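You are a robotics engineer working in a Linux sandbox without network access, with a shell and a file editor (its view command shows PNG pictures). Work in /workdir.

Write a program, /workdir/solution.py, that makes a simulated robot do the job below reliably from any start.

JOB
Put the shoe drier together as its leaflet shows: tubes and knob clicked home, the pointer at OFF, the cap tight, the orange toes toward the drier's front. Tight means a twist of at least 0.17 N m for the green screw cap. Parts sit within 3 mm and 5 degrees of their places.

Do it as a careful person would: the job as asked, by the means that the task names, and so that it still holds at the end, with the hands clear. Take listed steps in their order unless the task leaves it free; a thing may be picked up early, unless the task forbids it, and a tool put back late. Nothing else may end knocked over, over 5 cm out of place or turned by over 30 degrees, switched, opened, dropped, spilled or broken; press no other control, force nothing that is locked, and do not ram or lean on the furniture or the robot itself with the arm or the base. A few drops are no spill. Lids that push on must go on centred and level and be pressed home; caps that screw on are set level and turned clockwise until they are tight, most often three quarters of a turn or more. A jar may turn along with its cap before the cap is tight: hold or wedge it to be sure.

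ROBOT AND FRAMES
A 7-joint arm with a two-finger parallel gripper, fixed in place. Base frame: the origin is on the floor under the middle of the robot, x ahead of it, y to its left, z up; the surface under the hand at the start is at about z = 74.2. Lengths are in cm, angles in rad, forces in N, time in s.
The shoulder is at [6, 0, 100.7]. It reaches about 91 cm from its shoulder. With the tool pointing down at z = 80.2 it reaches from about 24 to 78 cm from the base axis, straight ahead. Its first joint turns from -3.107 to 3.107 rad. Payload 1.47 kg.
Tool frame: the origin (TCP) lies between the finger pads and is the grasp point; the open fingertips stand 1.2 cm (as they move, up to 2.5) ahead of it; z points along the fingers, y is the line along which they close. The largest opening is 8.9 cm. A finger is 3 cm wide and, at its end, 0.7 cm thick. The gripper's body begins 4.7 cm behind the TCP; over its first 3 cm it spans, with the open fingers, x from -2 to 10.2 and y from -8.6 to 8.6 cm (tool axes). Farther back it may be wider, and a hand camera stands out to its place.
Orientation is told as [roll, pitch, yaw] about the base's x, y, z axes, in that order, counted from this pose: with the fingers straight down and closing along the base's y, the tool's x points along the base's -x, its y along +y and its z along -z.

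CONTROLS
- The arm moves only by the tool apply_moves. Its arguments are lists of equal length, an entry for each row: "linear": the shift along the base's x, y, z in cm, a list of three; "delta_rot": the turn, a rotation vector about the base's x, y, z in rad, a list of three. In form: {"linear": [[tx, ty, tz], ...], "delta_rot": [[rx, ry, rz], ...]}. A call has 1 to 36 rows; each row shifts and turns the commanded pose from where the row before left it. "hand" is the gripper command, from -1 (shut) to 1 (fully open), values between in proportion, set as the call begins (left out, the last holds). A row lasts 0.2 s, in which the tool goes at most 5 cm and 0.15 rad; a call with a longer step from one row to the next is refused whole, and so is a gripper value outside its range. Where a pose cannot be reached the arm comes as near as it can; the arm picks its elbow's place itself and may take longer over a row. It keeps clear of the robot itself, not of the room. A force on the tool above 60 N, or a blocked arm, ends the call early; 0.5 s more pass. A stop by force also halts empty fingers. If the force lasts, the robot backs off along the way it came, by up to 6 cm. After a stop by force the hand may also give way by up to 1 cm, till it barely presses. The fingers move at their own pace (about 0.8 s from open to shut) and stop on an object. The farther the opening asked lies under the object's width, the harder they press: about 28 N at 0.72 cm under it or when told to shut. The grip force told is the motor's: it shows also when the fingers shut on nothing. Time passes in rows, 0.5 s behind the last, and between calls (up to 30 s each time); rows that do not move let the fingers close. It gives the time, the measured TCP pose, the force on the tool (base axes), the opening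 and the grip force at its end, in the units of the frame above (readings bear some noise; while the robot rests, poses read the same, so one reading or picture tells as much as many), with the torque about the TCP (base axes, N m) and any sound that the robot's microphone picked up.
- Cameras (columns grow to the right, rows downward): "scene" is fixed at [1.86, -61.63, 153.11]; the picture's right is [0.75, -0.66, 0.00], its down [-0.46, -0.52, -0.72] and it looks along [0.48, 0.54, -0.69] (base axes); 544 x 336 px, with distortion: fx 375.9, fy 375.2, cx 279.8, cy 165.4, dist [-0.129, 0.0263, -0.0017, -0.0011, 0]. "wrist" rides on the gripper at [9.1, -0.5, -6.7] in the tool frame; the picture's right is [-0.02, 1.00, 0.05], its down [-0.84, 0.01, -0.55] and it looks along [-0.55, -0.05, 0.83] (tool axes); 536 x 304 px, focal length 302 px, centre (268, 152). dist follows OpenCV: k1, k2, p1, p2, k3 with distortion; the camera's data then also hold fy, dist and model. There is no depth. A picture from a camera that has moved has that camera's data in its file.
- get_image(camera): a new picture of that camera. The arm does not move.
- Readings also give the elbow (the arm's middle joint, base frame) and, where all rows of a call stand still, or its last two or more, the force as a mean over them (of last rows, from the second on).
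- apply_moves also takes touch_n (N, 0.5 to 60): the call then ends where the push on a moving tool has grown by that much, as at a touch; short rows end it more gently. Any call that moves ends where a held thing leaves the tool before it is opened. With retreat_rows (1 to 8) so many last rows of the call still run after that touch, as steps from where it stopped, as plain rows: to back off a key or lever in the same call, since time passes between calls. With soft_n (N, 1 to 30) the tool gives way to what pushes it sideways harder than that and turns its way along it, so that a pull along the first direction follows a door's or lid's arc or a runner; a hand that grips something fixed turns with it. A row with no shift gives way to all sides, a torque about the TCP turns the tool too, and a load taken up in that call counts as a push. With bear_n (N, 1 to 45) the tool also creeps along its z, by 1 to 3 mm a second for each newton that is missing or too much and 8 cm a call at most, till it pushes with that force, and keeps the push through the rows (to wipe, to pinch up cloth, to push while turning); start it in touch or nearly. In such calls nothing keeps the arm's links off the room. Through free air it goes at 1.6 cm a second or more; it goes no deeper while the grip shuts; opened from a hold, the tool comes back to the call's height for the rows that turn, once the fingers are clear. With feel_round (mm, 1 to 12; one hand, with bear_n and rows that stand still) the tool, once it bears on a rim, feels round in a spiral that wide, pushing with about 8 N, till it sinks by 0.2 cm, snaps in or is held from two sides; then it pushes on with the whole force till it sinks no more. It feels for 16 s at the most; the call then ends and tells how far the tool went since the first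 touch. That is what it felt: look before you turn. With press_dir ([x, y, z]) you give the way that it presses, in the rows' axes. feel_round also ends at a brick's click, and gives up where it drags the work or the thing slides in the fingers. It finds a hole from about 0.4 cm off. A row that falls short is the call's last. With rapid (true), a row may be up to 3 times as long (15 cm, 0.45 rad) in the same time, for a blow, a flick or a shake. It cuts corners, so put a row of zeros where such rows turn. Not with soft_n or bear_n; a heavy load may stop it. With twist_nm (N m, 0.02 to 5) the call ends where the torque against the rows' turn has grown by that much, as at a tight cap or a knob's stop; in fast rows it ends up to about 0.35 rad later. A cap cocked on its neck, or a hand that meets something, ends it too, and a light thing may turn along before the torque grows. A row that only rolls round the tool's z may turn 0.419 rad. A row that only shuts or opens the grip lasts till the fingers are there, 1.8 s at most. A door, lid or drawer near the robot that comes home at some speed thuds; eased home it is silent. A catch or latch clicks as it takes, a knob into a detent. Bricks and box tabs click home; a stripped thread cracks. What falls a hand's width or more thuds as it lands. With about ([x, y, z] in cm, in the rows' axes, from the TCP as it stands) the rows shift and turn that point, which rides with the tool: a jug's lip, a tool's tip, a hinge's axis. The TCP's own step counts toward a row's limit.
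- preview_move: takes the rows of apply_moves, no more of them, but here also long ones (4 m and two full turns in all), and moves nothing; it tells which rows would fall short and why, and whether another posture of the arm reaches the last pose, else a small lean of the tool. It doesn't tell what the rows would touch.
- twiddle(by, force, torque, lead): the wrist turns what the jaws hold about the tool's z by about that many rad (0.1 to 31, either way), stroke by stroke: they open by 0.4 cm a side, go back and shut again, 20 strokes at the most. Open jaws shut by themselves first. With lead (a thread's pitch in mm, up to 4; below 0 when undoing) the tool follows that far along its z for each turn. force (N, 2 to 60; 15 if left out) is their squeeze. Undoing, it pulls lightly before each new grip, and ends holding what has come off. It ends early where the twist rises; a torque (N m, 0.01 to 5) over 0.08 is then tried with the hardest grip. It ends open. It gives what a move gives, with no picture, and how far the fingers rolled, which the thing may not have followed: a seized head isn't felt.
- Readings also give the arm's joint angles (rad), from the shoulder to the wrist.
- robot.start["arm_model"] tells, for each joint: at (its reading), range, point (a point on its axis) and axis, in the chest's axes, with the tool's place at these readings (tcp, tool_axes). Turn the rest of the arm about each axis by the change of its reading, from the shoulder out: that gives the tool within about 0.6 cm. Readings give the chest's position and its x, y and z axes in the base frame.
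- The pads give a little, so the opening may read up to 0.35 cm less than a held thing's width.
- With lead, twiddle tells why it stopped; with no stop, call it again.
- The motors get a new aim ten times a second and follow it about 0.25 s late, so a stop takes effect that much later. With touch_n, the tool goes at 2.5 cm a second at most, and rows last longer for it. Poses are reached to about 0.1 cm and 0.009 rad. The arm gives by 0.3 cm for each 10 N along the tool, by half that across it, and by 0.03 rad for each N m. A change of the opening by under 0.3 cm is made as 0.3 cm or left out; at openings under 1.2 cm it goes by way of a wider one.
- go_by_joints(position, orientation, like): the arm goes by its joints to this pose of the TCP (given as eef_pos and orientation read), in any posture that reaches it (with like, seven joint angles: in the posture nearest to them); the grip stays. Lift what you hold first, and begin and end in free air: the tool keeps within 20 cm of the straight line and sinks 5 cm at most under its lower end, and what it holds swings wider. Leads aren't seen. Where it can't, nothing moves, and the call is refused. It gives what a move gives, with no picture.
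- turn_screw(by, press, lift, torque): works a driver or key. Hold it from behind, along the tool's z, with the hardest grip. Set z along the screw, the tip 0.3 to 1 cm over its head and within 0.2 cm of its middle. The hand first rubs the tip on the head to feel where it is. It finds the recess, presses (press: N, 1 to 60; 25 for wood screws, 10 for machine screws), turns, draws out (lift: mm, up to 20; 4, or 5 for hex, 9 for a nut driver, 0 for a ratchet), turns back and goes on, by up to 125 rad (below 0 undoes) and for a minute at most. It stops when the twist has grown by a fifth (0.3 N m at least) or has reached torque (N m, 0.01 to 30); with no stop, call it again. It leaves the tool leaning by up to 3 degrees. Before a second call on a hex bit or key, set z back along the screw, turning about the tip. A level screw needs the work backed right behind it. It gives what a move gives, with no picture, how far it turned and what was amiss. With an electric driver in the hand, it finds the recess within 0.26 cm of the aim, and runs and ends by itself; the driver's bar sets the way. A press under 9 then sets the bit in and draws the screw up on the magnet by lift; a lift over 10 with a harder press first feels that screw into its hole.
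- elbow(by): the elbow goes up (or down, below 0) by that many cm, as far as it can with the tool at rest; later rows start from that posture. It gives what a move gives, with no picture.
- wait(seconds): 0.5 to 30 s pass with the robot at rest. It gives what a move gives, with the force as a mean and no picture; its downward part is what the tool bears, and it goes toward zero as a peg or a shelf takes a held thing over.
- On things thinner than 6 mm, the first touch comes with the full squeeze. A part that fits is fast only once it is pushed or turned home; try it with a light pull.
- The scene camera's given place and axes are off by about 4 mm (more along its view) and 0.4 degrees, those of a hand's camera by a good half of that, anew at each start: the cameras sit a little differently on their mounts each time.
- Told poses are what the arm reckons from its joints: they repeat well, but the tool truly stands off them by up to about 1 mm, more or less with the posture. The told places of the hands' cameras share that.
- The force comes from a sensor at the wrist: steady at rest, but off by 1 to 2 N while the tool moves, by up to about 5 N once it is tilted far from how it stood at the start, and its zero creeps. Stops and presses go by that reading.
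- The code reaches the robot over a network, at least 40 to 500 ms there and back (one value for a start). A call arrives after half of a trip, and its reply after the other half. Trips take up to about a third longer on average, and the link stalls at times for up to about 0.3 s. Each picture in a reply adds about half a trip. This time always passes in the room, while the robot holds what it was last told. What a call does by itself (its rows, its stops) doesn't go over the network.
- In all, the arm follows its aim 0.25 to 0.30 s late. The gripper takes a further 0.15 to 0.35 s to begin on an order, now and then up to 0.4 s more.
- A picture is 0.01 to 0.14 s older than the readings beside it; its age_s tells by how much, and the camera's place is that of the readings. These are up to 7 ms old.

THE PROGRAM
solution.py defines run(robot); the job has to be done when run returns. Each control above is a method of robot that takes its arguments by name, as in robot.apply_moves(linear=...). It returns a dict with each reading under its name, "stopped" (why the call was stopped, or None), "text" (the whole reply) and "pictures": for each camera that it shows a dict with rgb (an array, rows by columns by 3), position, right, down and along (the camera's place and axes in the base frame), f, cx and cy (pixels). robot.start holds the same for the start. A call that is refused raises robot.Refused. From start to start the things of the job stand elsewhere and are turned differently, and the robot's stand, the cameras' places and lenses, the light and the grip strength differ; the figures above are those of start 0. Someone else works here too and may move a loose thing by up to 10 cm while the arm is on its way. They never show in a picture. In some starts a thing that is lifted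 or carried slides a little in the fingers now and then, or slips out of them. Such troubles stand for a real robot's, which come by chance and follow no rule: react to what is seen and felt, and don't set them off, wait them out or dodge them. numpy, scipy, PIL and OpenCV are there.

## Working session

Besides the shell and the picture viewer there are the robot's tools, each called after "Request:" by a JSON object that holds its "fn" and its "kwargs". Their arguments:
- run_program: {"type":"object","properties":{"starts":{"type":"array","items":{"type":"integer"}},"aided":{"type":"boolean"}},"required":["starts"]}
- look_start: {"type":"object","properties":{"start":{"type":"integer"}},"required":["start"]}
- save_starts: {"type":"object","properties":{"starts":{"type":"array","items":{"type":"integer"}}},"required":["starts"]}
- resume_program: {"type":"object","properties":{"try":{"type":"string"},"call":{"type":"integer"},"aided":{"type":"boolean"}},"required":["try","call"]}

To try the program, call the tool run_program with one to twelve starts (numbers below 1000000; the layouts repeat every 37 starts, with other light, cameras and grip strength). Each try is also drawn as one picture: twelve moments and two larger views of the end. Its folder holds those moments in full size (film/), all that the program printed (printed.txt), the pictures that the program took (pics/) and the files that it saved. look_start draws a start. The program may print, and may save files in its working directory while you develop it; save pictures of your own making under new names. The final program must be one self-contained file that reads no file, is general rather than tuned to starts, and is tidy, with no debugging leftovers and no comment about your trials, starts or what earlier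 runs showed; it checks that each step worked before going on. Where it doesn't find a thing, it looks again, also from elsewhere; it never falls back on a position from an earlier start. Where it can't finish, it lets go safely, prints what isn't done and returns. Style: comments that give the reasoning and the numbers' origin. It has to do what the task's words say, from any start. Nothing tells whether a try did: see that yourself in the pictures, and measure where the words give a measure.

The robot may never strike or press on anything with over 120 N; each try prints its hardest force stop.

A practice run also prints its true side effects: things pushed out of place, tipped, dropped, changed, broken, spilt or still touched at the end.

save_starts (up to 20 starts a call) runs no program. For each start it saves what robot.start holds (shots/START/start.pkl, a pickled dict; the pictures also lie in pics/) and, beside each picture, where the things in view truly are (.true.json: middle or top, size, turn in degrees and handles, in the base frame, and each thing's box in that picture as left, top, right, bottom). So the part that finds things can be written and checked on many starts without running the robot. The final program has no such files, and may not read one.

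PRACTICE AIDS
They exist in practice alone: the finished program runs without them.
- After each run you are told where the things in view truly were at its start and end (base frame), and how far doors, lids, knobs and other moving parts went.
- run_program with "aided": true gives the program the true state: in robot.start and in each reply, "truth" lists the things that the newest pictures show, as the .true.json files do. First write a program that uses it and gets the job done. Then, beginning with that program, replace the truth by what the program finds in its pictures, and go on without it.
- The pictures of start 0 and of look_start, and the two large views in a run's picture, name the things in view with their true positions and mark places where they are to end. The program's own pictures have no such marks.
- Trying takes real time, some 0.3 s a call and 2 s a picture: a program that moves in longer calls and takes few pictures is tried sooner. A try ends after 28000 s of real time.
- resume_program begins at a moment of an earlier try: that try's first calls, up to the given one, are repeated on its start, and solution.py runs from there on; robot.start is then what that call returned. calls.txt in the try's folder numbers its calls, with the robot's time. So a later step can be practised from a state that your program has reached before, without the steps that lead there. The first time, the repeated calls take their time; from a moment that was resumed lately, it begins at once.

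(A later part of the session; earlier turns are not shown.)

```bash
cd /workdir && cat src/00_head* src/10_geometry* src/20_shapes* src/30_armmodel*
```

```text
"""Puts the shoe drier together, in the order of its leaflet.

1. The hand camera surveys the table. Edge models of the kit are fitted to the pictures, which gives the
   base, the kit's scale and every loose part; whatever else stands about is mapped as an obstacle.
2. Each part is taken with a grasp that is free both where it stands and at its seat. Its place in the
   fingers is measured by a touch and a picture, and it is lowered into the seat under a light push.
3. Knob and tubes are pressed until the microphone hears them snap, the knob after it is turned to OFF.
   The cap is screwed down until the wrist feels it tight. The nozzles only sit on the tubes.
4. Every step is checked. After any trouble the hand is freed and the table surveyed anew; a part that
   has fallen over is stood up again before it is fitted.
"""

import itertools
import math
import re
from collections import namedtuple

import cv2
import numpy as np
from scipy import ndimage
from scipy.spatial import ConvexHull, cKDTree
from scipy.spatial.transform import Rotation
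from scipy.stats import theilslopes

cv2.setNumThreads(1)  # processor time passes in the room, so idle worker threads only cost


class Trouble(Exception):
    """A step did not work; the text says what was seen or felt."""


# ---------------------------------------------------------------------------------------------
# Geometry (cm, rad)
# ---------------------------------------------------------------------------------------------

UP = np.array([0.0, 0.0, 1.0])
TOOL_DOWN = np.diag([-1.0, 1.0, -1.0])  # the tool's axes at roll = pitch = yaw = 0


def rot_z(angle):
    c, s = math.cos(angle), math.sin(angle)
    return np.array([[c, -s, 0.0], [s, c, 0.0], [0.0, 0.0, 1.0]])


def rot_y(angle):
    c, s = math.cos(angle), math.sin(angle)
    return np.array([[c, 0.0, s], [0.0, 1.0, 0.0], [-s, 0.0, c]])


def rot(vector):
    return cv2.Rodrigues(np.asarray(vector, float))[0]


def rot_vector(matrix):
    return Rotation.from_matrix(matrix).as_rotvec()


def norm(v):
    return np.linalg.norm(v, axis=-1)


def unit(v):
    return v / np.maximum(norm(v), 1e-9)[..., None]


class Pose:
    """A rigid frame: the columns of R are its axes, t is its origin."""

    def __init__(self, R, t):
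        self.R, self.t = np.asarray(R, float), np.asarray(t, float)

    def __matmul__(self, other):
        return Pose(self.R @ other.R, self.R @ other.t + self.t)

    def __call__(self, points):
        return np.asarray(points) @ self.R.T + self.t

    def local(self, points):
        return (np.asarray(points) - self.t) @ self.R

    def inverse(self):
        return Pose(self.R.T, -self.t @ self.R)

    def shifted(self, by):
        return Pose(self.R, self.t + by)

    def raised(self, by):
        return self.shifted(by * UP)

    def backed(self, by):
        return self.shifted(-by * self.R[:, 2])

    def turned(self, vector, pivot):
        turn = rot(vector)
        return Pose(turn @ self.R, turn @ (self.t - pivot) + pivot)

    @property
    def yaw(self):
        return math.atan2(self.R[1, 0], self.R[0, 0])

    @property
    def tilt(self):
        return math.acos(min(1.0, max(-1.0, self.R[2, 2])))


# ---------------------------------------------------------------------------------------------
# The kit. All sizes were measured in hand-camera pictures and hold for scale 1; the whole kit
# is a few percent larger or smaller together, and that one factor is measured on the base.
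# ---------------------------------------------------------------------------------------------

# The base's frame lies in the middle of its top face; -y is the front (the printed side).
BASE_HALF, BASE_CORNER, BASE_HEIGHT = (12.02, 7.01), 1.63, 6.0
FRONT_SOCKETS = [(-9.2, -3.0), (9.2, -3.0)]
BACK_SOCKETS = [(-5.6, 4.0), (5.6, 4.0)]
SOCKET_HALF, SOCKET_CORNER = (1.70, 1.30), 0.45
SLOT, SLOT_HALF = (0.0, 4.0), (0.59, 2.29)
NECK, NECK_BORE, NECK_RADIUS, NECK_HEIGHT = (-2.9, -3.2), 1.3, 1.7, 0.8
SHAFT, SHAFT_HEIGHT = (2.9, -3.2), 1.1
INSERT_TOP, POCKET_FLOOR = 2.0, 0.8  # the packing inserts, over the table
SPIGOT = 1.6                         # length of a tube's narrow upper end, which takes a nozzle


def tube_sections(length):
    step = length - SPIGOT
    return [(0, 1.6, 1.2, 0, 0.4), (0.2, 1.7, 1.3, 0, 0.5), (step, 1.7, 1.3, 0, 0.5),
            (step + 0.01, 1.38, 0.98, 0, 0.33), (length - 0.2, 1.38, 0.98, 0, 0.33), (length, 1.28, 0.88, 0, 0.23)]


def round_sections(*rings):
    return [(z, r, r, 0, r) for z, r in rings]


# Each part is a stack of rounded rectangles (height, half x, half y, shift in y, corner radius)
# over the middle of its foot. The orange toe points along -y, the knob's pointer along +y.
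SECTIONS = {
    "cedar": round_sections((0, 1.29), (3.45, 1.29), (3.6, 1.17)),
    "filter": [(0, 0.59, 2.3, 0, 0.03), (4.4, 0.59, 2.3, 0, 0.03),
               (4.41, 0.58, 1.31, 0, 0.1), (6.07, 0.58, 1.31, 0, 0.1)],
    "knob": round_sections((0, 1.56), (1.77, 1.45)),
    "cap": round_sections((0, 2.14), (2.65, 2.14), (2.8, 2.0)),
    "short tube": tube_sections(9.0),
    "long tube": tube_sections(14.0),
    "blue nozzle": [(0, 1.85, 1.45, 0, 0.6), (1.9, 1.85, 1.46, 0, 0.6), (3.0, 1.96, 0.78, 0, 0.55),
                    (5.46, 2.11, 0.67, 0, 0.55), (7.0, 1.81, 0.58, 0, 0.5), (7.75, 1.1, 0.47, 0, 0.3)],
    "orange nozzle": [(0, 1.85, 1.46, 0, 0.6), (1.93, 1.82, 1.48, 0, 0.55), (4.22, 2.01, 1.43, -0.34, 1.0),
                      (5.98, 2.24, 1.16, -1.25, 0.92), (7.4, 2.1, 0.91, -2.39, 0.72),
                      (8.27, 1.54, 0.54, -3.44, 0.53)],
}
COLOUR = {"cedar": "wood", "filter": "grey", "knob": "dark", "cap": "green", "short tube": "dark",
          "long tube": "dark", "blue nozzle": "blue", "orange nozzle": "orange"}
ROUND = ("cedar", "knob", "cap")
SNAPPING = ("knob", "short tube", "long tube")
UPRIGHT, LYING, PROPPED = range(3)

# The leaflet's steps, in its order. The heights are those of the part's foot over the base's top: where it
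# stands if set down a little off its seat (the cap: on the cedar block), where it meets the seat's mouth,
# where it stops when merely set in, and where it is when it is home.
Step = namedtuple("Step", "name place rim mouth stop home")
STEPS = ([Step("cedar", NECK, NECK_HEIGHT, NECK_HEIGHT, -1.4, -1.4), Step("filter", SLOT, 0.0, 0.0, -4.0, -4.0),
          Step("knob", SHAFT, SHAFT_HEIGHT, SHAFT_HEIGHT, 0.2, 0.05), Step("cap", NECK, 2.2, NECK_HEIGHT, 0.48, 0.0)]
         + [Step("short tube", place, 0.0, 0.0, -2.25, -2.4) for place in FRONT_SOCKETS]
         + [Step("long tube", place, 0.0, 0.0, -2.25, -2.4) for place in BACK_SOCKETS]
         + [Step("blue nozzle", place, 6.6, 6.6, 5.0, 5.0) for place in FRONT_SOCKETS]
         + [Step("orange nozzle", place, 11.6, 11.6, 10.0, 10.0) for place in BACK_SOCKETS])


def rounded_rectangle(half_x, half_y, radius, per_corner=4):
    """Its outline, counter-clockwise."""
    radius = min(radius, half_x - 1e-3, half_y - 1e-3)
    arc = np.linspace(0, math.pi / 2, per_corner)
    return np.concatenate([
        np.c_[sx * (half_x - radius) + radius * np.cos(arc + i * math.pi / 2),
              sy * (half_y - radius) + radius * np.sin(arc + i * math.pi / 2)]
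        for i, (sx, sy) in enumerate([(1, 1), (-1, 1), (-1, -1), (1, -1)])])


def along_segments(starts, ends, lengths, spacing):
    """Evenly spread points on a set of segments, with each one's direction."""
    total = np.cumsum(lengths)
    at = np.arange(spacing / 2, total[-1], spacing)
    k = np.searchsorted(total, at)
    part = 1 - (total[k] - at) / lengths[k]
    return starts[k] + part[:, None] * (ends - starts)[k], unit(ends - starts)[k]


def rim(centre, z, half, radius, spacing=0.25):
    """Points and directions round a level rounded rectangle."""
    corners = rounded_rectangle(*half, radius, 8) + centre
    corners = np.c_[corners, np.full(len(corners), z)]
    following = np.roll(corners, -1, 0)
    return along_segments(corners, following, norm(following - corners), spacing)


class Solid:
    """A closed triangle mesh through a stack of sections."""

    def __init__(self, sections, scale=1.0, per_corner=4, colour="pale"):
        self.sections, self.colour = np.array(sections, float) * scale, colour
        n = 4 * per_corner
        self.rings = np.array([np.c_[rounded_rectangle(hx, hy, r, per_corner) + [0, y], np.full(n, z)]
                               for z, hx, hy, y, r in self.sections])
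        self.vertices = self.rings.reshape(-1, 3)
        self.height = self.sections[-1, 0]
        top = len(self.vertices) - n
        faces = []
        for low, i in itertools.product(range(0, top, n), range(n)):
            a, b = low + i, low + (i + 1) % n
            faces += [(a, b, b + n), (a, b + n, a + n)]
        for i in range(1, n - 1):
            faces += [(0, i + 1, i), (top, top + i, top + i + 1)]
        owner = {(f[i], f[(i + 1) % 3]): k for k, f in enumerate(faces) for i in range(3)}
        self.faces = np.array(faces)
        self.edges = np.array([(a, b, k, owner[b, a]) for (a, b), k in owner.items()])
        self.skin = np.concatenate([rim((0, y), z, (hx, hy), r, 0.6)[0] for z, hx, hy, y, r in self.slices(0.6)])
        self.middle = self.skin.mean(0)
        self.box = np.array([[self.vertices.min(0), self.vertices.max(0)]])

    def slices(self, spacing):
        levels = self.sections[:, 0]
        z = np.linspace(levels[0], levels[-1], 2 + int((levels[-1] - levels[0]) / spacing))
        return np.array([np.interp(z, levels, column) for column in self.sections.T]).T

    def paint(self, mask, pixels):
        """Fills the silhouette in, given the vertices' pixels: each storey of the stack is convex."""
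        rings = np.round(np.clip(pixels, -4000, 4000) * 16).astype(np.int32).reshape(len(self.rings), -1, 2)
        for low, high in zip(rings, rings[1:]):
            cv2.fillConvexPoly(mask, cv2.convexHull(np.r_[low, high]), 1, cv2.LINE_8, 4)

    def outline(self, view, pose, count):
        """About `count` points of the silhouette in a view, and their directions (own frame)."""
        px = view.project(pose(self.vertices))
        a, b = (px[self.faces[:, i]] - px[self.faces[:, 0]] for i in (1, 2))
        facing = a[:, 0] * b[:, 1] < a[:, 1] * b[:, 0]
        first, second = self.edges[facing[self.edges[:, 2]] & ~facing[self.edges[:, 3]], :2].T
        lengths = norm(px[second] - px[first]) + 1e-9
        points, directions = along_segments(self.vertices[first], self.vertices[second], lengths,
                                            lengths.sum() / count)
        # Folds that lie inside the silhouette are dropped: just outside them is still the part.
        low, zoom = px.min(0), 190 / np.ptp(px, axis=0).max()
        mask = np.zeros((200, 200), np.uint8)
        self.paint(mask, (px - low) * zoom + 5)
        at, outward = view.project_edges(pose, points, directions)
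        column, row = np.round((at - low) * zoom + 5 + 2 * outward).astype(int).clip(0, 199).T
        outer = mask[row, column] == 0
        return points[outer], directions[outer]


class Kind(Solid):
    """One kind of part, at this start's scale, less the lowest `hidden` cm."""

    def __init__(self, name, scale, hidden=0.0):
        sections = np.array(SECTIONS[name])
        cut = [np.interp(hidden, sections[:, 0], column) for column in sections.T]
        super().__init__([cut, *sections[sections[:, 0] > hidden]], scale, 8 if name in ROUND else 4, COLOUR[name])
        self.name, self.round = name, name in ROUND
        self.two_way = name not in ("knob", "orange nozzle")  # also right when turned by half a turn
        self.twins = np.radians(range(0, 360, 30 if self.round else 180 if self.two_way else 360))  # same shape

    def resting(self, turn):
        """The pose in which, turned like this, it touches z = 0 with its middle over the origin."""
        return Pose(turn, -np.r_[(turn @ self.middle)[:2], (self.vertices @ turn[2]).min()])

    def attitudes(self, state):
        """Its resting poses, but for their yaw, if it is UPRIGHT, LYING on any other face, or PROPPED up."""
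        if state == UPRIGHT:
            return [self.resting(np.eye(3))]
        if state == LYING:
            planes = ConvexHull(self.vertices - self.middle).equations
            downs = [plane[:3] for plane in sorted(planes, key=lambda p: -p[3])
                     if (planes[:, :3] @ (-plane[3] * plane[:3]) + planes[:, 3]).max() < 1e-3]
        else:
            downs = [-(rot_z(side) @ rot_y(tilt))[:, 2] for side in np.radians(range(0, 360, 90))
                     for tilt in np.radians([30, 60, 120, 150])]
        known, poses = [-UP], []
        for down in downs:
            down = np.array([norm(down[:2]), 0, down[2]]) if self.round else down
            if all(rot_z(turn) @ down @ other < 0.9 for other in known for turn in self.twins):
                axis = np.cross(down, -UP)
                known.append(down)
                poses.append(self.resting(rot(unit(axis + [1e-6, 0, 0]) * math.atan2(norm(axis), -down[2]))))
        return poses


def base_rims():
    """The base's sharp edges: points, directions, and +1 where it is brighter outside the rim."""
    rims = [(rim(c, 0, SOCKET_HALF, SOCKET_CORNER), 1) for c in FRONT_SOCKETS + BACK_SOCKETS]
    rims += [(rim(SLOT, 0, SLOT_HALF, 0.02), 1), (rim(NECK, NECK_HEIGHT, (NECK_BORE,) * 2, NECK_BORE), 1),
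             (rim(NECK, NECK_HEIGHT, (NECK_RADIUS,) * 2, NECK_RADIUS), -1)]
    return (np.concatenate([r[0] for r, _ in rims]), np.concatenate([r[1] for r, _ in rims]),
            np.concatenate([np.full(len(r[0]), sign) for r, sign in rims]))


BASE_RIMS = base_rims()
# The body stands on low feet, and its edges are rounded: (height, by how much it is narrower there).
BASE_SECTIONS = [(z, BASE_HALF[0] - less, BASE_HALF[1] - less, 0, BASE_CORNER - less)
                 for z, less in [(-5.6, 0.12), (-5.5, 0), (-0.37, 0), (-0.11, 0.11), (0, 0.36)]]
# The leaflet is an A3 board that leans back by 0.5 rad, over the middle of its lower edge.
LEAFLET = Solid([(0, 21.1, 0.15, 0.15, 0.05), (26.2, 21.1, 0.15, 14.45, 0.05)])


# ---------------------------------------------------------------------------------------------
# The arm and the hand, for planning. Link lengths are those of robot.start["arm_model"] with
# all joints turned back to zero.
# ---------------------------------------------------------------------------------------------

SHOULDER = np.array([6.0, 0.0, 100.7])
UPPER_ARM, FOREARM = np.array([5.25, 0.0, 29.3]), np.array([-7.75, 0.0, 34.25])
WRIST_TO_TCP = np.array([-7.6, 0.0, 24.68])
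FLANGE = np.diag([-1.0, -1.0, 1.0])
LONGEST_REACH = 64.2  # shoulder to wrist; fully stretched it is 64.9
# 0.1 rad inside the joints' ranges. The wrist is kept from flipping over (joint 5) and from straightening out
# (joint 6): it is singular there, and small moves would spin it.
JOINT_LOW = np.array([-2.95, -1.9, -2.95, 0.1, -2.1, 0.3, -2.95])
JOINT_HIGH = np.array([2.95, 1.9, 2.95, 2.95, 2.1, 2.6, 2.95])
POLE = np.array([-10.0, 19.0])  # it stands on the robot's own stand
POLE_BERTH, COLUMN_BERTH = 15.5, 19.0  # between axes; nearer to the pole or its own column, the robot will not go
SWINGS = (0.0, 0.3, -0.3, 0.6, -0.6)  # swinging the elbow aside closes the gap in the last joint's range
FULL_OPENING = 8.9


def azimuth(point):
    return math.atan2(point[1] - SHOULDER[1], point[0] - SHOULDER[0])


def radius(point):
    return math.hypot(point[0] - SHOULDER[0], point[1] - SHOULDER[1])


def stretch(points):
    """How far places lie outside the ring in which the hand can work at any slant."""
    return np.maximum(0, np.abs(norm(points[..., :2] - SHOULDER[:2]) - 47) - 12)


def hand_yaw(tool):
    return math.atan2(-tool.R[0, 1], tool.R[1, 1])


def polar(distance, angle, z):
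    return np.array([SHOULDER[0] + distance * math.cos(angle), distance * math.sin(angle), z])


def forward(joints):
    """The tool's pose, and the places of the elbow and the wrist."""
    upper = rot_z(joints[0]) @ rot_y(joints[1]) @ rot_z(joints[2])
    fore = upper @ rot_y(joints[3])
    hand = fore @ rot_z(joints[4]) @ rot_y(joints[5])
    elbow = SHOULDER + upper @ UPPER_ARM
    wrist = elbow + fore @ FOREARM
    return Pose(hand @ rot_z(joints[6]) @ FLANGE, wrist + hand @ WRIST_TO_TCP), elbow, wrist


def body_gap(tool, elbow, wrist):
    """How far the elbow, the wrist and the hand stay outside the berths round the robot's own body."""
    heel = tool.t - WRIST_TO_TCP[2] * tool.R[:, 2]
    to_pole = min(math.hypot(*(point[:2] - POLE)) for point in (elbow, wrist, heel, tool.t))
    return min(to_pole - POLE_BERTH, radius(heel) - COLUMN_BERTH, radius(tool.t) - COLUMN_BERTH)


def posture(tool, swing=0.0):
    """Joint angles for a tool pose with the elbow `swing` rad off its highest place, or None."""
    l1, l2 = math.hypot(*UPPER_ARM), math.hypot(*FOREARM)
    straight = math.atan2(UPPER_ARM[0], UPPER_ARM[2]) - math.atan2(FOREARM[0], FOREARM[2])
    z = tool.R[:, 2]
    on_axis = tool.t - WRIST_TO_TCP[2] * z - SHOULDER
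    fore_axis = np.array([on_axis[0], on_axis[1], 0.0])
    # The wrist lies beside the tool's axis, on the side that the forearm comes from: iterate.
    for _ in range(6):
        side = fore_axis - (fore_axis @ z) * z
        wrist = on_axis + WRIST_TO_TCP[0] * side / max(math.hypot(*side), 1e-9)
        reach = math.hypot(*wrist)
        j4 = straight + math.acos(min(1.0, max(-1.0, (reach ** 2 - l1 ** 2 - l2 ** 2) / (2 * l1 * l2))))
        folded = UPPER_ARM + rot_y(j4) @ FOREARM
        j1 = math.atan2(wrist[1], wrist[0])
        j2, j3 = math.acos(wrist[2] / reach) - math.atan2(folded[0], folded[2]), 0.0
        upper = rot_z(j1) @ rot_y(j2)
        if swing:
            upper = rot(wrist / reach * swing) @ upper
        fore = upper @ rot_y(j4)
        fore_axis = fore[:, 2]
    if reach > LONGEST_REACH or body_gap(tool, SHOULDER + upper @ UPPER_ARM, SHOULDER + wrist) < 0:
        return None
    if swing:
        s = -1.0 if upper[2, 0] > 0 else 1.0
        j1, j2 = math.atan2(s * upper[1, 2], s * upper[0, 2]), s * math.acos(upper[2, 2])
        j3 = math.atan2(s * upper[2, 1], -s * upper[2, 0])
    rest = fore.T @ tool.R @ FLANGE
    joints = np.array([j1, j2, j3, j4, math.atan2(rest[1, 2], rest[0, 2]), math.acos(min(1.0, rest[2, 2])),
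                       math.atan2(rest[2, 1], -rest[2, 0])])
    return joints if (joints >= JOINT_LOW).all() and (joints <= JOINT_HIGH).all() else None


def any_posture(tool):
    return next((joints for joints in (posture(tool, swing) for swing in SWINGS) if joints is not None), None)


def within_reach(tool):
    """The pose, moved toward the middle of the arm's range as far as needed, and its joints; or None."""
    inward = rot_z(azimuth(tool.t))[:, 0] * (-1 if radius(tool.t) > 42 else 1)
    for shift in range(0, 32, 2):
        joints = any_posture(tool.shifted(shift * inward))
        if joints is not None:
            return tool.shifted(shift * inward), joints
    return None


def tip_ahead(opening):
    """The fingertips swing on 5.5 cm links: 1.2 cm ahead of the TCP when open, up to 2.5 cm."""
    return math.sqrt(5.5 ** 2 - (3.55 - (FULL_OPENING - opening) / 2) ** 2) - 3.0


def finger_boxes(opening):
    """Low and high corners (tool frame) of boxes round each finger, which thickens toward its links."""
    tip, y = tip_ahead(opening), opening / 2
    one = np.array([[(-1.5, y, tip - 1.5), (1.5, y + 0.85, tip)],
                    [(-1.6, y, tip - 3.8), (1.6, y + 1.4, tip - 1.5)],
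                    [(-1.6, y + 0.2, tip - 5.0), (1.6, y + 2.6, tip - 3.8)],
                    [(-1.6, y + 0.3, -7.7), (1.6, y + 4.15, tip - 5.0)]])
    return np.r_[one, np.sort(one * [1, -1, 1], axis=1)]


# Palm, gripper housing with its plug, wrist, the hand camera's front and back, and the camera's rod (tool frame).
BODY_BOXES = np.array([[(-2.1, -5.0, -7.7), (2.1, 5.0, -4.7)], [(-4.0, -6.5, -15.0), (4.0, 6.5, -7.7)],
                       [(-6.0, -2.0, -15.0), (-4.0, 2.0, -10.0)], [(-5.0, -5.0, -29.0), (5.0, 5.0, -15.0)],
                       [(7.5, -2.0, -7.7), (10.3, 2.0, -5.6)], [(7.5, -2.0, -10.0), (12.0, 2.0, -7.7)],
                       [(4.0, -1.0, -15.0), (9.0, 1.0, -9.0)]])


CORNER_PICKS = np.array(list(itertools.product((0, 1), repeat=3)))


def box_corners(boxes):
    return boxes[:, CORNER_PICKS, np.arange(3)].reshape(-1, 3)


def lowest(tool, *openings):
    """The height of the hand's lowest point, less a margin that is small for the fingers."""
    fingers = np.concatenate([finger_boxes(opening) for opening in openings])
    return min(tool(box_corners(fingers))[:, 2].min() - 0.12, tool(box_corners(BODY_BOXES))[:, 2].min() - 0.4)


def segment_distance(points, a, b):
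    part = np.clip((points - a) @ (b - a) / ((b - a) @ (b - a)), 0, 1)
    return norm(points - a - part[:, None] * (b - a))


def box_distance(points, boxes):
    """Distance from each point to the nearest box, negative inside."""
    beyond = np.abs(points[:, None] - boxes.mean(1)) - (boxes[:, 1] - boxes[:, 0]) / 2
    return (norm(np.maximum(beyond, 0)) + np.minimum(beyond.max(2), 0)).min(1)


def tool_pose(reading):
    return Pose(Rotation.from_euler("xyz", reading["orientation"]).as_matrix() @ TOOL_DOWN, reading["eef_pos"])
```

```bash
cd /workdir && cat src/40_views* src/50_finding*
```

```text
# ---------------------------------------------------------------------------------------------
# Pictures, and fitting known shapes to their edges
# ---------------------------------------------------------------------------------------------

class Lens:
    """What is learnt about a camera at this start: the error of its told place, and its colour cast."""

    def __init__(self):
        self.error = np.zeros(6)  # shift and turn, in the camera's own axes
        self.gain = np.ones(3, np.float32)


def sample(image, pixels, mode=cv2.INTER_LINEAR):
    """The image's values at a two-dimensional array of pixel positions."""
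    return cv2.remap(image, pixels.astype(np.float32), None, mode)


def ramp(x, zero, one):
    return np.clip((x - zero) / (one - zero), 0, 1)


def colour_maps(rgb):
    """How much (0 to 1) each pixel of a white-balanced picture looks like each material.

    The logarithms of red / green and blue / green hardly change with shade or exposure. Typical values:
    blue (-0.65, 0.5), green (-0.7, -0.4), orange (0.6, -0.7), cedar and cardboard (0.2, -0.25),
    the mat (-0.22, -0.1), dark plastic (-0.03, 0.07).
    """
    soft = cv2.GaussianBlur(rgb, (0, 0), 0.7) + 8  # the offset calms the grain in black areas
    red, blue = np.log(soft[..., 0] / soft[..., 1]), np.log(soft[..., 2] / soft[..., 1])
    light = soft.mean(2) / soft.mean()
    warm, green = 0.6 * red - 0.8 * blue, -0.85 * red - 0.52 * blue
    grey = ramp(np.hypot(red + 0.02, blue - 0.07), 0.3, 0.2) * ramp(warm, 0.12, 0.04) * ramp(green, 0.15, 0.08)
    glare = ramp(soft.max(2), 175, 240)  # near white, the camera washes colours out
    faded, paled = 1 - 0.75 * glare, 1 - 0.5 * glare
    sheen = 0.6 * ramp(blue, 0.03, 0.08)  # a lit face of dark plastic keeps its bluish tint, which white things lack
    return {
        "blue": (ramp((0.6 * blue - 0.8 * red) / faded, 0.28, 0.48) * ramp(blue / faded, 0.1, 0.2)
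                 * ramp(red / faded, -0.1, -0.2)),
        "green": ramp(green / paled, 0.36, 0.52) * ramp(blue / paled, -0.1, -0.2) * ramp(red / paled, -0.15, -0.3),
        "orange": ramp(warm / faded, 0.38, 0.58) * ramp(red / faded, 0.18, 0.3) * ramp(blue / faded, -0.2, -0.3),
        "wood": (ramp(warm, 0.06, 0.16) * ramp(warm, 0.8, 0.6) * ramp(red, 0.0, 0.08) * ramp(blue, 0.0, -0.06)
                 * ramp(blue + 1.3 * red, -0.38, -0.25)),
        "dark": np.maximum(grey * ramp(light - sheen, 1.15, 0.8), ramp(light, 0.3, 0.2)),
        "grey": np.maximum(grey, ramp(light, 0.3, 0.2)),
        "mat": ramp(green, 0.06, 0.12) * ramp(green, 0.55, 0.45) * ramp(blue, 0.16, 0.08) * ramp(red, 0.0, -0.06),
        "pale": ramp(np.hypot(red, blue), 0.25, 0.18) * ramp(light, 0.45, 0.6),
    }


def camera_pose(picture):
    return Pose(np.array([picture["right"], picture["down"], picture["along"]]).T, picture["position"])


class View:
    """One picture, with the tool's pose and opening if it is the hand camera's."""

    def __init__(self, picture, lens, tool=None, opening=None):
        self.raw, self.lens, self.tool = picture["rgb"], lens, tool
        self.rgb = self.raw.astype(np.float32)
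        self.grey = self.rgb.mean(2)
        self.faintest = 2 + 2.5 * np.median(norm(np.diff(self.rgb, axis=1)))  # a weaker edge may be mere grain
        self.told, self.f = camera_pose(picture), picture["f"]
        self.centre = np.array([picture["cx"], picture["cy"]]) - 0.5  # pixel centres are whole numbers
        self.distortion = picture.get("dist")
        self.colours = {}
        self.correct()
        self.clear = np.zeros(self.grey.shape, np.uint8)  # 1 where neither border nor finger is in the way
        self.clear[3:-3, 3:-3] = 1
        if tool is not None:
            for box in finger_boxes(opening)[[0, 1, 2, 4, 5, 6]]:
                corners = box_corners(box[None] + [[-0.15], [0.15]])
                cv2.fillConvexPoly(self.clear, cv2.convexHull(self.project(tool(corners)).astype(np.int32)), 0)

    def correct(self):
        """Takes over what is now known about the lens."""
        self.camera = self.told @ Pose(rot(self.lens.error[3:]), self.lens.error[:3])
        self.colours = {}

    def project(self, points):
        local = self.camera.local(points)
        flat = local[..., :2] / np.maximum(local[..., 2:], 0.5)
        if self.distortion is not None:
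            r2 = np.minimum((flat ** 2).sum(-1, keepdims=True), 1.5)
            flat = flat * (1 + self.distortion[0] * r2 + self.distortion[1] * r2 ** 2)
        return flat * self.f + self.centre

    def project_edges(self, pose, points, directions):
        """Pixels of edge points, and the unit normals that point out of the outline."""
        at = self.project(pose(points))
        tangent = unit(self.project(pose(points + 0.01 * directions)) - at)
        return at, np.c_[-tangent[:, 1], tangent[:, 0]]

    def on_level(self, pixels, z):
        """Where the pixels' rays meet the height z."""
        rays = np.c_[(pixels - self.centre) / self.f, np.ones(len(pixels))] @ self.camera.R.T
        return self.camera.t + rays * ((z - self.camera.t[2]) / np.minimum(rays[:, 2], -1e-3))[:, None]

    def shows(self, pixels, mask=None):
        mask = self.clear if mask is None else mask
        column = np.clip(np.round(pixels[..., 0]), 0, mask.shape[1] - 1).astype(int)
        row = np.clip(np.round(pixels[..., 1]), 0, mask.shape[0] - 1).astype(int)
        return mask[row, column] > 0

    def without(self, solids):
        """The clear pixels that none of these (solid, pose) covers or borders on."""
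        covered = np.zeros_like(self.clear)
        for solid, pose in solids:
            if self.camera.local(pose(solid.middle))[2] > 1:
                solid.paint(covered, self.project(pose(solid.vertices)))
        return self.clear & (1 - cv2.dilate(covered, np.ones((7, 7), np.uint8)))

    def colour(self, name):
        if not self.colours:
            self.colours = {name: image.astype(np.float32)
                            for name, image in colour_maps(self.rgb * self.lens.gain).items()}
        return self.colours[name]


def find_edges(image, at, normals, reach, sign, least):
    """Searches along each normal for a step of at least `least` per pixel. `sign` tells whether a
    one-channel image rises or falls there. Gives the offsets (sub-pixel) and where one was found."""
    steps = np.arange(-reach - 1, reach + 1.01, 0.25)
    profile = sample(image, at[:, None] + steps[:, None] * normals[:, None], cv2.INTER_CUBIC)
    slope = profile[:, 4:] - profile[:, :-4]
    slope = norm(slope) if slope.ndim == 3 else slope * np.reshape(sign, (-1, 1))
    before, here, after, steps = slope[:, :-2], slope[:, 1:-1], slope[:, 2:], steps[3:-3]
    peak = (here >= before) & (here > after) & (here > least)
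    best = np.arange(len(at)), np.argmax(peak * np.sqrt(np.abs(here)) * np.exp(-0.5 * (steps / reach) ** 2), 1)
    bend = np.minimum(before[best] - 2 * here[best] + after[best], -1e-6)
    return steps[best[1]] + 0.125 * np.clip((before[best] - after[best]) / bend, -1, 1), peak[best]


# One view's evidence: points of the model (its own frame), the pixels at which their edges were
# found, the edges' normals, and how many points were looked for.
Matches = namedtuple("Matches", "view points pixels normals sought")
Fit = namedtuple("Fit", "pose growth support count")
EDGE_NOISE = 1.0  # px; more than one edge point's own noise, since neighbours err together
POSTURE_NOISE = np.array([0.03] * 3 + [0.0007] * 3)  # how the told pose's error differs between views


def match_edges(view, pose, points, directions, mask, image, reach, sign, least):
    at, normals = view.project_edges(pose, points, directions)
    seen = view.shows(at, mask)
    if not seen.any():
        return None
    points, at, normals = points[seen], at[seen], normals[seen]
    offset, found = find_edges(image, at, normals, reach, sign[seen] if np.ndim(sign) else sign, least)
    return Matches(view, points[found], (at + offset[:, None] * normals)[found], normals[found], len(at))


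def fit_pose(start, views, match, reaches, freedom, frame=None, calibrate=False):
    """Moves a model until its edges lie on the pictures' edges (robust Gauss-Newton).

    match(view, pose, growth, reach) gives a view's Matches. `freedom` holds the expected errors of
    `start`: three shifts and three turns in the axes of `frame` (level, at the model's origin, if left
    out). With `calibrate`, the model's size and the error of the camera's mount are fitted as well.
    """
    frame = frame or Pose(np.eye(3), start.t)
    lens = views[0].lens
    size = 13 if calibrate else 6
    prior = np.diag(1 / np.maximum(np.r_[freedom, 0.1, [0.2] * 3, [0.004] * 3][:size], 1e-5) ** 2)
    wobble = np.diag(1 / (POSTURE_NOISE * (1 if len(views) > 1 else 1e-3)) ** 2)
    x = np.r_[np.zeros(7), lens.error]

    def placed():
        return start.turned(frame.R @ x[3:6], frame.t).shifted(frame.R @ x[:3])

    for reach in reaches:
        grown = 1 + x[6]
        evidence = [m for m in (match(view, placed(), grown, reach) for view in views) if m]
        for _ in range(3):
            pose, hessian, gradient, close = placed(), prior.copy(), prior @ x[:size], 0
            for view, points, pixels, normals, _ in evidence:
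                world = pose(points * (1 + x[6]) / grown)
                local = view.camera.local(world)
                miss = ((view.project(world) - pixels) * normals).sum(1)
                # How the miss changes as the point moves, in the camera's axes and in the room's.
                pull = view.f / local[:, 2:] * np.c_[normals, -(normals * local[:, :2]).sum(1) / local[:, 2]]
                push = pull @ view.camera.R.T
                by_camera = -np.c_[pull, np.cross(local, pull)]
                by_model = np.c_[push @ frame.R, np.cross(world - frame(x[:3]), push) @ frame.R,
                                 (push * (world - pose.t)).sum(1), by_camera][:, :size]
                weight = 1 / (1 + (miss / (0.3 * reach)) ** 2)[:, None] / EDGE_NOISE ** 2
                # Each view's own small pose error is solved for and taken out (Schur complement).
                mixed = by_model.T @ (weight * by_camera)
                relief = mixed @ np.linalg.inv(by_camera.T @ (weight * by_camera) + wobble)
                hessian += by_model.T @ (weight * by_model) - relief @ mixed.T
                gradient += (weight * by_model).T @ miss - relief @ ((weight * by_camera).T @ miss)
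                close += (np.abs(miss) < 1.2).sum()
            x[:size] -= np.linalg.solve(hessian, gradient)
            if calibrate:
                lens.error = x[7:].copy()
                for view in views:
                    view.correct()
    sought = sum(m.sought for m in evidence)
    return Fit(placed(), 1 + x[6], close / max(sought, 1), close)


class Grid:
    """A level raster over part of the room; rows run along y, columns along x."""

    def __init__(self, low, high, cell):
        self.low, self.cell = np.asarray(low, float)[:2], cell
        self.x, self.y = np.meshgrid(np.arange(low[0], high[0], cell), np.arange(low[1], high[1], cell))

    def pixels(self, view, z):
        return view.project(np.dstack([self.x, self.y, np.full_like(self.x, z)]))

    def value(self, image, points):
        column, row = np.round((points[..., :2] - self.low) / self.cell).astype(int).T
        return image[np.clip(row, 0, image.shape[0] - 1), np.clip(column, 0, image.shape[1] - 1)]

    def point(self, row, column, z):
        return np.r_[self.low + self.cell * np.array([column, row]), z]


def spot_base(view, grid, z, scales, yaws):
    """Best match (score, pose, scale) of the base's top, white with dark holes, in one view."""
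    pixels = grid.pixels(view, z)
    whiteness = cv2.GaussianBlur(view.rgb.min(2), (0, 0), 0.8)
    plan = np.where(view.shows(pixels), sample(whiteness, pixels), whiteness.mean()).astype(np.float32)
    # A faint pattern keeps the normalised match from blowing up where the picture is blank.
    plan += 12 * (np.indices(plan.shape).sum(0) % 2).astype(np.float32)
    half = int(16.5 / grid.cell)
    best = (-1.0, None, None)
    for scale, yaw in itertools.product(scales, yaws):
        def patch(*outlines):
            image = np.zeros((2 * half + 1,) * 2, np.float32)
            for outline in outlines:
                corners = outline * scale @ rot_z(yaw)[:2, :2].T / grid.cell + half
                cv2.fillConvexPoly(image, np.round(corners * 16).astype(np.int32), 1, cv2.LINE_8, 4)
            return image

        def mean(weights, image=plan):
            return cv2.filter2D(image, -1, weights / weights.sum(), borderType=cv2.BORDER_REPLICATE)

        holes = [patch(rounded_rectangle(1.3, 0.9, 0.3) + c) for c in FRONT_SOCKETS + BACK_SOCKETS]
        marks = patch(*[rounded_rectangle(2.2, 1.8, 0.3) + c for c in FRONT_SOCKETS + BACK_SOCKETS],
                      rounded_rectangle(1.1, 2.8, 0.1) + SLOT, rounded_rectangle(2.4, 2.4, 2.4) + NECK,
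                      rounded_rectangle(1.8, 1.8, 1.8) + SHAFT)
        face = patch(rounded_rectangle(11.2, 6.2, 1.5)) * (1 - marks)
        around = patch(rounded_rectangle(13.6, 8.6, 3)) - patch(rounded_rectangle(12.4, 7.4, 2))
        white = mean(face)
        uneven = np.sqrt(np.maximum(mean(face, plan ** 2) - white ** 2, 0))
        score = (white - 0.65 * mean(sum(holes)) - 0.35 * mean(around) - uneven) / (white + 20)
        row, column = np.unravel_index(score.argmax(), score.shape)
        if score[row, column] > best[0]:
            best = (score[row, column], Pose(rot_z(yaw), grid.point(row, column, z)), scale)
    return best


def part_matcher(kind, covers=(), count=120):
    """Matches a part's silhouette: by its colour from afar, then by any sharp edge."""
    masks = {}

    def match(view, pose, _, reach):
        if view not in masks:
            distance = norm(pose(kind.middle) - view.camera.t)
            masks[view] = view.without([(solid, at) for solid, at in covers
                                        if norm(at(solid.middle) - view.camera.t) < distance])
        points, directions = kind.outline(view, pose, count)
        if reach > 2:
            return match_edges(view, pose, points, directions, masks[view], view.colour(kind.colour), reach, -1, 0.1)
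        return match_edges(view, pose, points, directions, masks[view], view.rgb, reach, 1, view.faintest)

    return match


def base_matcher(scale, fitted=(), covers=()):
    """Matches the rims on the base's top, its outline and the `fitted` (kind, pose in the base's frame),
    leaving out what `covers` (solid, pose) hide."""
    body, known = Solid(BASE_SECTIONS, scale, 6), {}

    def match(view, pose, growth, reach):
        if view not in known:
            placed = [(kind, pose @ at) for kind, at in fitted]
            known[view] = (view.without([*covers, *placed]),
                           [part_matcher(part[0], [*covers, *(other for other in placed if other is not part)], 50)
< truncated lines 280-282 >
...rections, signs = BASE_RIMS
        border, along = body.outline(view, pose, 200)
        found = [match_edges(view, pose, points * scale * growth, directions, mask, view.grey, reach, signs, 5),
                 match_edges(view, pose, border * growth, along, mask, view.rgb, reach, 1, view.faintest)]
        for (_, at), matcher in zip(fitted, matchers):
            matches = matcher(view, pose @ at, 1, reach)
            found.append(matches and matches._replace(points=at(matches.points)))
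        if not any(found):
            return None
        _, points, pixels, normals, sought = zip(*filter(None, found))
        return Matches(view, np.concatenate(points), np.concatenate(pixels), np.concatenate(normals), sum(sought))

    return match


# ---------------------------------------------------------------------------------------------
# Finding the parts, and what else stands on the table
# ---------------------------------------------------------------------------------------------

Sighting = namedtuple("Sighting", "score kind pose")
CONFIRMED = 0.6  # share of a large model's edges that show; over 0.75 at the right pose, under 0.45 elsewhere
FREE = (1, 1, 0.5, 0.15, 0.15, 0.3)  # the freedom of a fit that may also lift and tilt a part
TALLEST = 30.0   # cm; the leaflet stands 27 high and a detergent bottle 28


def balance(views, base, scale):
    """Takes the blank strip along the middle of the base's top as white."""
    strip = base(scale * np.array([(x, y, 0) for x in range(-10, 11) for y in (0.3, 1.2)]))
    whites = [np.median(sample(view.rgb, view.project(strip)[None])[0], axis=0)
              for view in views if view.shows(view.project(strip)).mean() > 0.8]
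    views[0].lens.gain = np.median([white.mean() / white for white in whites], axis=0).astype(np.float32)
    for view in views:
        view.correct()


def stencil(kind, pose, view):
    """The silhouette and a 4 px band round it, as two small masks, with the place of their corner."""
    pixels = view.project(pose(kind.vertices)).clip(-200, 800)
    corner = np.floor(pixels.min(0)) - 6
    inside = np.zeros((np.ptp(pixels, axis=0)[::-1] + 14).astype(int), np.uint8)
    kind.paint(inside, pixels - corner)
    band = cv2.dilate(inside, cv2.getStructuringElement(cv2.MORPH_ELLIPSE, (9, 9))) - inside
    return inside.astype(np.float32), band.astype(np.float32), corner


def colour_match(kind, pose, views, shifts=np.zeros((1, 3))):
    """For each shift of the pose: how much more of the part's colour lies inside its silhouette than
    round it, as a mean over the views."""
    total, weight = np.zeros(len(shifts)), np.full(len(shifts), 1e-6)
    middle = pose(kind.middle)
    for view in views:
        inside, band, corner = stencil(kind, pose, view)
        moves = view.project(middle + shifts) - view.project(middle)
        low = np.floor(moves.min(0))
        size = (inside.shape[::-1] + moves.max(0) - low + 2).astype(int)
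        crop = np.c_[np.eye(2), -(corner + low)]
        clear = cv2.warpAffine(view.clear, crop, tuple(size)).astype(np.float32)
        colour = cv2.warpAffine(view.colour(kind.colour), crop, tuple(size)) * clear
        (filled, seen), (spilt, seen_round) = (
            [sample(cv2.matchTemplate(image, mask / mask.sum(), cv2.TM_CCORR), (moves - low)[None])[0]
             for image in (colour, clear)] for mask in (inside, band))
        total += seen ** 2 * (filled / np.maximum(seen, 0.05) - spilt / np.maximum(seen_round, 0.05))
        weight += seen ** 2
    return total / np.maximum(weight, 0.6 * min(2, len(views)))


def best_views(views, point, most=5):
    """The views that show a point and its surroundings, the most direct ones first."""
    around = point + 1.5 * np.array([(1, 0, 0), (-1, 0, 0), (0, 1, 0), (0, -1, 0), (0, 0, 1)])
    showing = [view for view in views if view.shows(view.project(around)).sum() >= 4]
    return sorted(showing, key=lambda view: norm(view.camera.local(point)[:2] * [1, 1.5]))[:most]


def settle(kind, pose, views, freedom, covers=(), reaches=(6, 4, 3, 2, 1.5)):
    """Fits a part to the views; the score (0 to 1) counts its colour and its edges alike."""
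    frame = Pose(np.eye(3), pose(kind.middle))
    fit = fit_pose(pose, views, part_matcher(kind, covers), reaches, freedom, frame)
    return Sighting((colour_match(kind, fit.pose, views)[0] + fit.support) / 2, kind, fit.pose)


def colour_plan(views, colour, grid, z):
    """The mean of a colour over the views, at the height z, and the number of views that show each cell."""
    total, count = np.zeros(grid.x.shape, np.float32), np.zeros(grid.x.shape, np.float32)
    for view in views:
        pixels = grid.pixels(view, z)
        seen = view.shows(pixels)
        total += seen * sample(view.colour(colour), pixels)
        count += seen
    return total / np.maximum(count, min(2, len(views))), count


def colour_spots(views, colour, grid, levels):
    """Places where the views agree on a part-sized patch of a colour, the clearest first."""
    spots = []
    for z in levels:
        plan = colour_plan(views, colour, grid, z)[0] ** 2
        patch = cv2.GaussianBlur(plan, (0, 0), 0.7 / grid.cell) - cv2.GaussianBlur(plan, (0, 0), 2.5 / grid.cell)
        peaks = (patch == ndimage.maximum_filter(patch, int(4 / grid.cell))) & (patch > 0.1)
        spots += [(patch[row, column], grid.point(row, column, z)) for row, column in np.argwhere(peaks)]
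    chosen = []
    for _, spot in sorted(spots, key=lambda s: -s[0]):
        if all(norm((spot - other)[:2]) > 2 for other in chosen):
            chosen.append(spot)
    return chosen


def examine(kind, spot, views, floor, state, covers):
    """The best Sighting of a part in this state, on this floor near a spot."""
    views = best_views(views, spot)
    if len(views) < 2:  # a single view cannot tell a part from its picture on the leaflet
        return Sighting(0.0, kind, None)
    spread = 2.0 if state == UPRIGHT else max(2.0, 0.4 * kind.height)
    steps = np.linspace(-spread, spread, 2 * int(spread / 0.3) + 1)
    shifts = np.array(list(itertools.product(steps, steps, [0])))
    guesses = []
    for attitude in kind.attitudes(state):
        on_end = abs(attitude.R[2, 2]) > 0.99
        turn = 1 if on_end and kind.round else 180 if on_end and kind.two_way else 360
        tries = []
        for yaw in np.radians(np.arange(0, turn, 20 if on_end else 10)):
            pose = Pose(rot_z(yaw), np.r_[spot[:2], floor]) @ attitude
            scores = colour_match(kind, pose, views, shifts)
            tries.append((scores.max(), pose.shifted(shifts[scores.argmax()])))
        tries.sort(key=lambda t: -t[0])
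        # The best yaw, and the best one well apart from it: the ends of a part are easily confused.
        guesses += tries[:1] + [t for t in tries if norm(rot_vector(t[1].R @ tries[0][1].R.T)) > 1][:1]
    best = max(score for score, _ in guesses)
    # A lying part is either flat on its floor, or has one end up on something.
    freedoms = {UPRIGHT: [(1, 1, 0.05, 0, 0, 0.3)], LYING: [(1, 1, 0, 0, 0, 0.3), FREE], PROPPED: [FREE]}[state]
    found = [Sighting(0.0, kind, None)]
    for (score, guess), freedom in itertools.product(guesses, freedoms):
        if score > max(0.25, best - 0.12):
            score, _, pose = settle(kind, guess, views, freedom, covers)
            # A freer search always scores a little higher.
            found.append(Sighting(score - 0.02 * (state + (freedom is FREE)), kind, pose))
    return max(found, key=lambda s: s.score)


def pointer_turn(knob, pose, views):
    """By how much the knob is turned from this pose, going by the white line on its top; None if none shows."""
    views = [view for view in views if view.shows(view.project(pose(knob.rings[-1] * [0.7, 0.7, 1]))).mean() > 0.6]
    if not views:
        return None
    across, along = knob.sections[-1, 1] * np.array(np.meshgrid(np.linspace(-0.3, 0.3, 31), np.linspace(0.3, 0.85, 14)))
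    strip = np.dstack([across, along, np.full_like(across, knob.height)])

    def ridge(turn):
        """How much lighter than its sides a radial strip is. Logarithms make it the same in shade and in light."""
        points = pose(strip @ rot_z(turn).T)
        light = np.mean([np.log(sample(view.grey, view.project(points)) + 8) for view in views], axis=0)
        return light - np.maximum(light[:, :1], light[:, -1:])

    turn = max(np.radians(range(-180, 180, 4)), key=lambda t: np.median(ridge(t)[:, 12:19].mean(1)))
    light = ridge(turn)
    peaks = light.max(1)
    if np.median(peaks) < 0.25:
        return None
    rows = peaks > 0.5 * np.median(peaks)
    weights = ramp(light[rows] / peaks[rows, None], 0.4, 0.8)
    # The line's own direction does not depend on where exactly the knob's middle is taken to be.
    return turn - math.atan(theilslopes(weights @ across[0] / weights.sum(1), along[rows, 0])[0])


def with_pointer(kind, pose, views):
    """The pose, turned so that a knob's pointer lies where it is seen."""
    turn = pointer_turn(kind, pose, views) if kind.name == "knob" else None
    return Pose(pose.R @ rot_z(turn or 0.0), pose.t)


def looks_like_top(kind, pose, views):
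    """Above 0 if this end looks like the knob's or cap's top, below 0 if not, and 0 if no view faces it."""
    top = pose(kind.height * UP)
    views = [v for v in best_views(views, top) if unit(v.camera.t - top) @ pose.R[:, 2] > 0.3]
    if not views:
        return 0.0
    if kind.name == "knob":
        return -1.0 if pointer_turn(kind, pose, views) is None else 1.0
    # The cap's top is as light as its rim, to within 15 %; its hollow is darker by half or more.
    angles = np.radians(np.arange(0, 360, 10))
    circle = kind.sections[0, 1] * np.c_[np.cos(angles), np.sin(angles)] @ pose.R[:, :2].T
    rings = top + np.array([0.25, 0.7, 0.88])[:, None, None] * circle
    lights = [sample(view.grey, view.project(rings)) + 1 for view in views]
    return 0.22 - np.median([np.abs(light[:2] / np.median(light[2]) - 1).mean() for light in lights])


def right_way_round(kind, pose, views):
    """A round part's outline is the same from both ends, so its top is told by its marks."""
    if kind.round:
        ends = [pose, pose.turned(math.pi * pose.R[:, 0], pose(kind.height / 2 * UP))]
        pose = max(ends, key=lambda end: end.tilt < 2.5 if kind.name == "cedar" else looks_like_top(kind, end, views))
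    return with_pointer(kind, pose, views)


def disc(radius_cells):
    return cv2.getStructuringElement(cv2.MORPH_ELLIPSE, (2 * round(radius_cells) + 1,) * 2)


def cardboard_plan(views, grid, z):
    """The cells that lie on a wide sheet of cardboard: the packing inserts, with what stands in them."""
    plan = (colour_plan(views, "wood", grid, z)[0] > 0.55).astype(np.uint8)
    plan = cv2.morphologyEx(plan, cv2.MORPH_OPEN, disc(0.5 / grid.cell))
    _, labels, stats, _ = cv2.connectedComponentsWithStats(plan, connectivity=4)
    sheets = np.zeros_like(plan)
    for label in np.flatnonzero(stats[1:, cv2.CC_STAT_AREA] * grid.cell ** 2 > 100) + 1:
        sheet = cv2.morphologyEx((labels == label).astype(np.uint8), cv2.MORPH_CLOSE, disc(6 / grid.cell))
        sheets |= cv2.morphologyEx(sheet, cv2.MORPH_OPEN, disc(3 / grid.cell))
    return sheets


def find_leaflet(views, grid, table):
    """The leaflet's pose, or None. Its foot is first looked for as a pale notch of its width in the mat."""
    plan = colour_plan(views, "pale", grid, table)[0] - colour_plan(views, "mat", grid, table)[0]
    cells = np.dstack(np.meshgrid(*[np.arange(-28, 28.1, grid.cell)] * 2))
    guesses = []
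    for yaw in np.radians(range(-180, 1, 3)):  # it faces the robot
        across, behind = (cells @ rot_z(yaw)[:2, :2]).transpose(2, 0, 1)
        beyond = np.maximum(np.abs(across) - LEAFLET.sections[0, 1], -behind)
        inside, around = (behind < 8) & (beyond < 0), (behind < 8) & (beyond >= 0) & (beyond < 3)
        score = cv2.filter2D(plan, -1, inside / inside.sum() - around / around.sum())
        for row, column in np.argwhere((score == ndimage.maximum_filter(score, 21)) & (score > 0.6)):
            guesses.append((score[row, column], Pose(rot_z(yaw), grid.point(row, column, table))))
    tried = []
    for _, guess in sorted(guesses, key=lambda g: -g[0]):
        if len(tried) < 8 and all(norm(guess.t - other.t) > 4 for other in tried):
            tried.append(guess)
            fit = fit_pose(guess, views, part_matcher(LEAFLET), (14, 10, 6, 4, 2, 1.5), (3, 3, 0, 0, 0, 0.05))
            if fit.support > CONFIRMED and fit.count > 100:
                return fit.pose
    return None


def strangeness(view):
    """For each pixel: -1 on wide blank ground, about 0 on what merely has the ground's colours, else +1."""
    grey = cv2.GaussianBlur(view.grey, (0, 0), 1.2)
    blank = cv2.morphologyEx(grey, cv2.MORPH_GRADIENT, disc(2)) < 0.1 * grey + 3
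    coloured, pale = np.maximum(view.colour("mat"), view.colour("wood")) > 0.5, view.colour("pale") > 0.5
    # The stone top is as pale as the leaflet, but its blank patches are wider than any on the leaflet.
    ground = (cv2.dilate(cv2.erode(np.uint8(blank & coloured), disc(8)), disc(11)) & coloured
              | cv2.dilate(cv2.erode(np.uint8(blank & pale), disc(24)), disc(30)) & pale)
    return np.select([ground > 0, coloured | pale & blank], [-1, -0.15], 1).astype(np.float32)


def skyline(views, grid, table, known):
    """For each cell, up to what height over the table something unknown may stand there.

    A view that sees the ground through a place votes for its being free, one that sees something
    strange votes against, and one that sees a known thing all but abstains. Things stand on the table,
    so the votes are added up from there, and the column ends where their sum is greatest.
    """
    mat = cv2.erode(np.uint8(colour_plan(views, "mat", grid, table)[0] > 0.6), disc(2))
    if mat.any():
        cv2.fillConvexPoly(mat, cv2.convexHull(cv2.findNonZero(mat)), 1)
    # Between the robot and the mat's edge the views show only the floor and the robot's own stand.
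    worktop = (mat > 0) | (np.hypot(grid.x - SHOULDER[0], grid.y) > 38)
    heights = np.arange(0, TALLEST, 2.0)
    votes, seen = (np.zeros((len(heights), *grid.x.shape), np.float32) for _ in range(2))
    for view in views:
        ground = view.on_level(np.argwhere(view.grey >= 0)[:, ::-1], table)
        telling = view.without(known) & grid.value(worktop, ground).reshape(view.grey.shape)
        vote = np.where(telling, strangeness(view), np.float32(-0.15)) * view.clear
        for level, height in enumerate(heights):
            pixels = grid.pixels(view, table + height)
            votes[level] += sample(vote, pixels)
            seen[level] += view.shows(pixels)
    total = ndimage.uniform_filter(votes + 0.02 * (seen == 0), (1, 3, 3)).cumsum(0)  # unseen counts as taken
    taken = (total.max(0) > 0.2) & worktop
    return ndimage.grey_opening(np.where(taken, heights[total.argmax(0)] + 1, 0), size=(3, 3))
```

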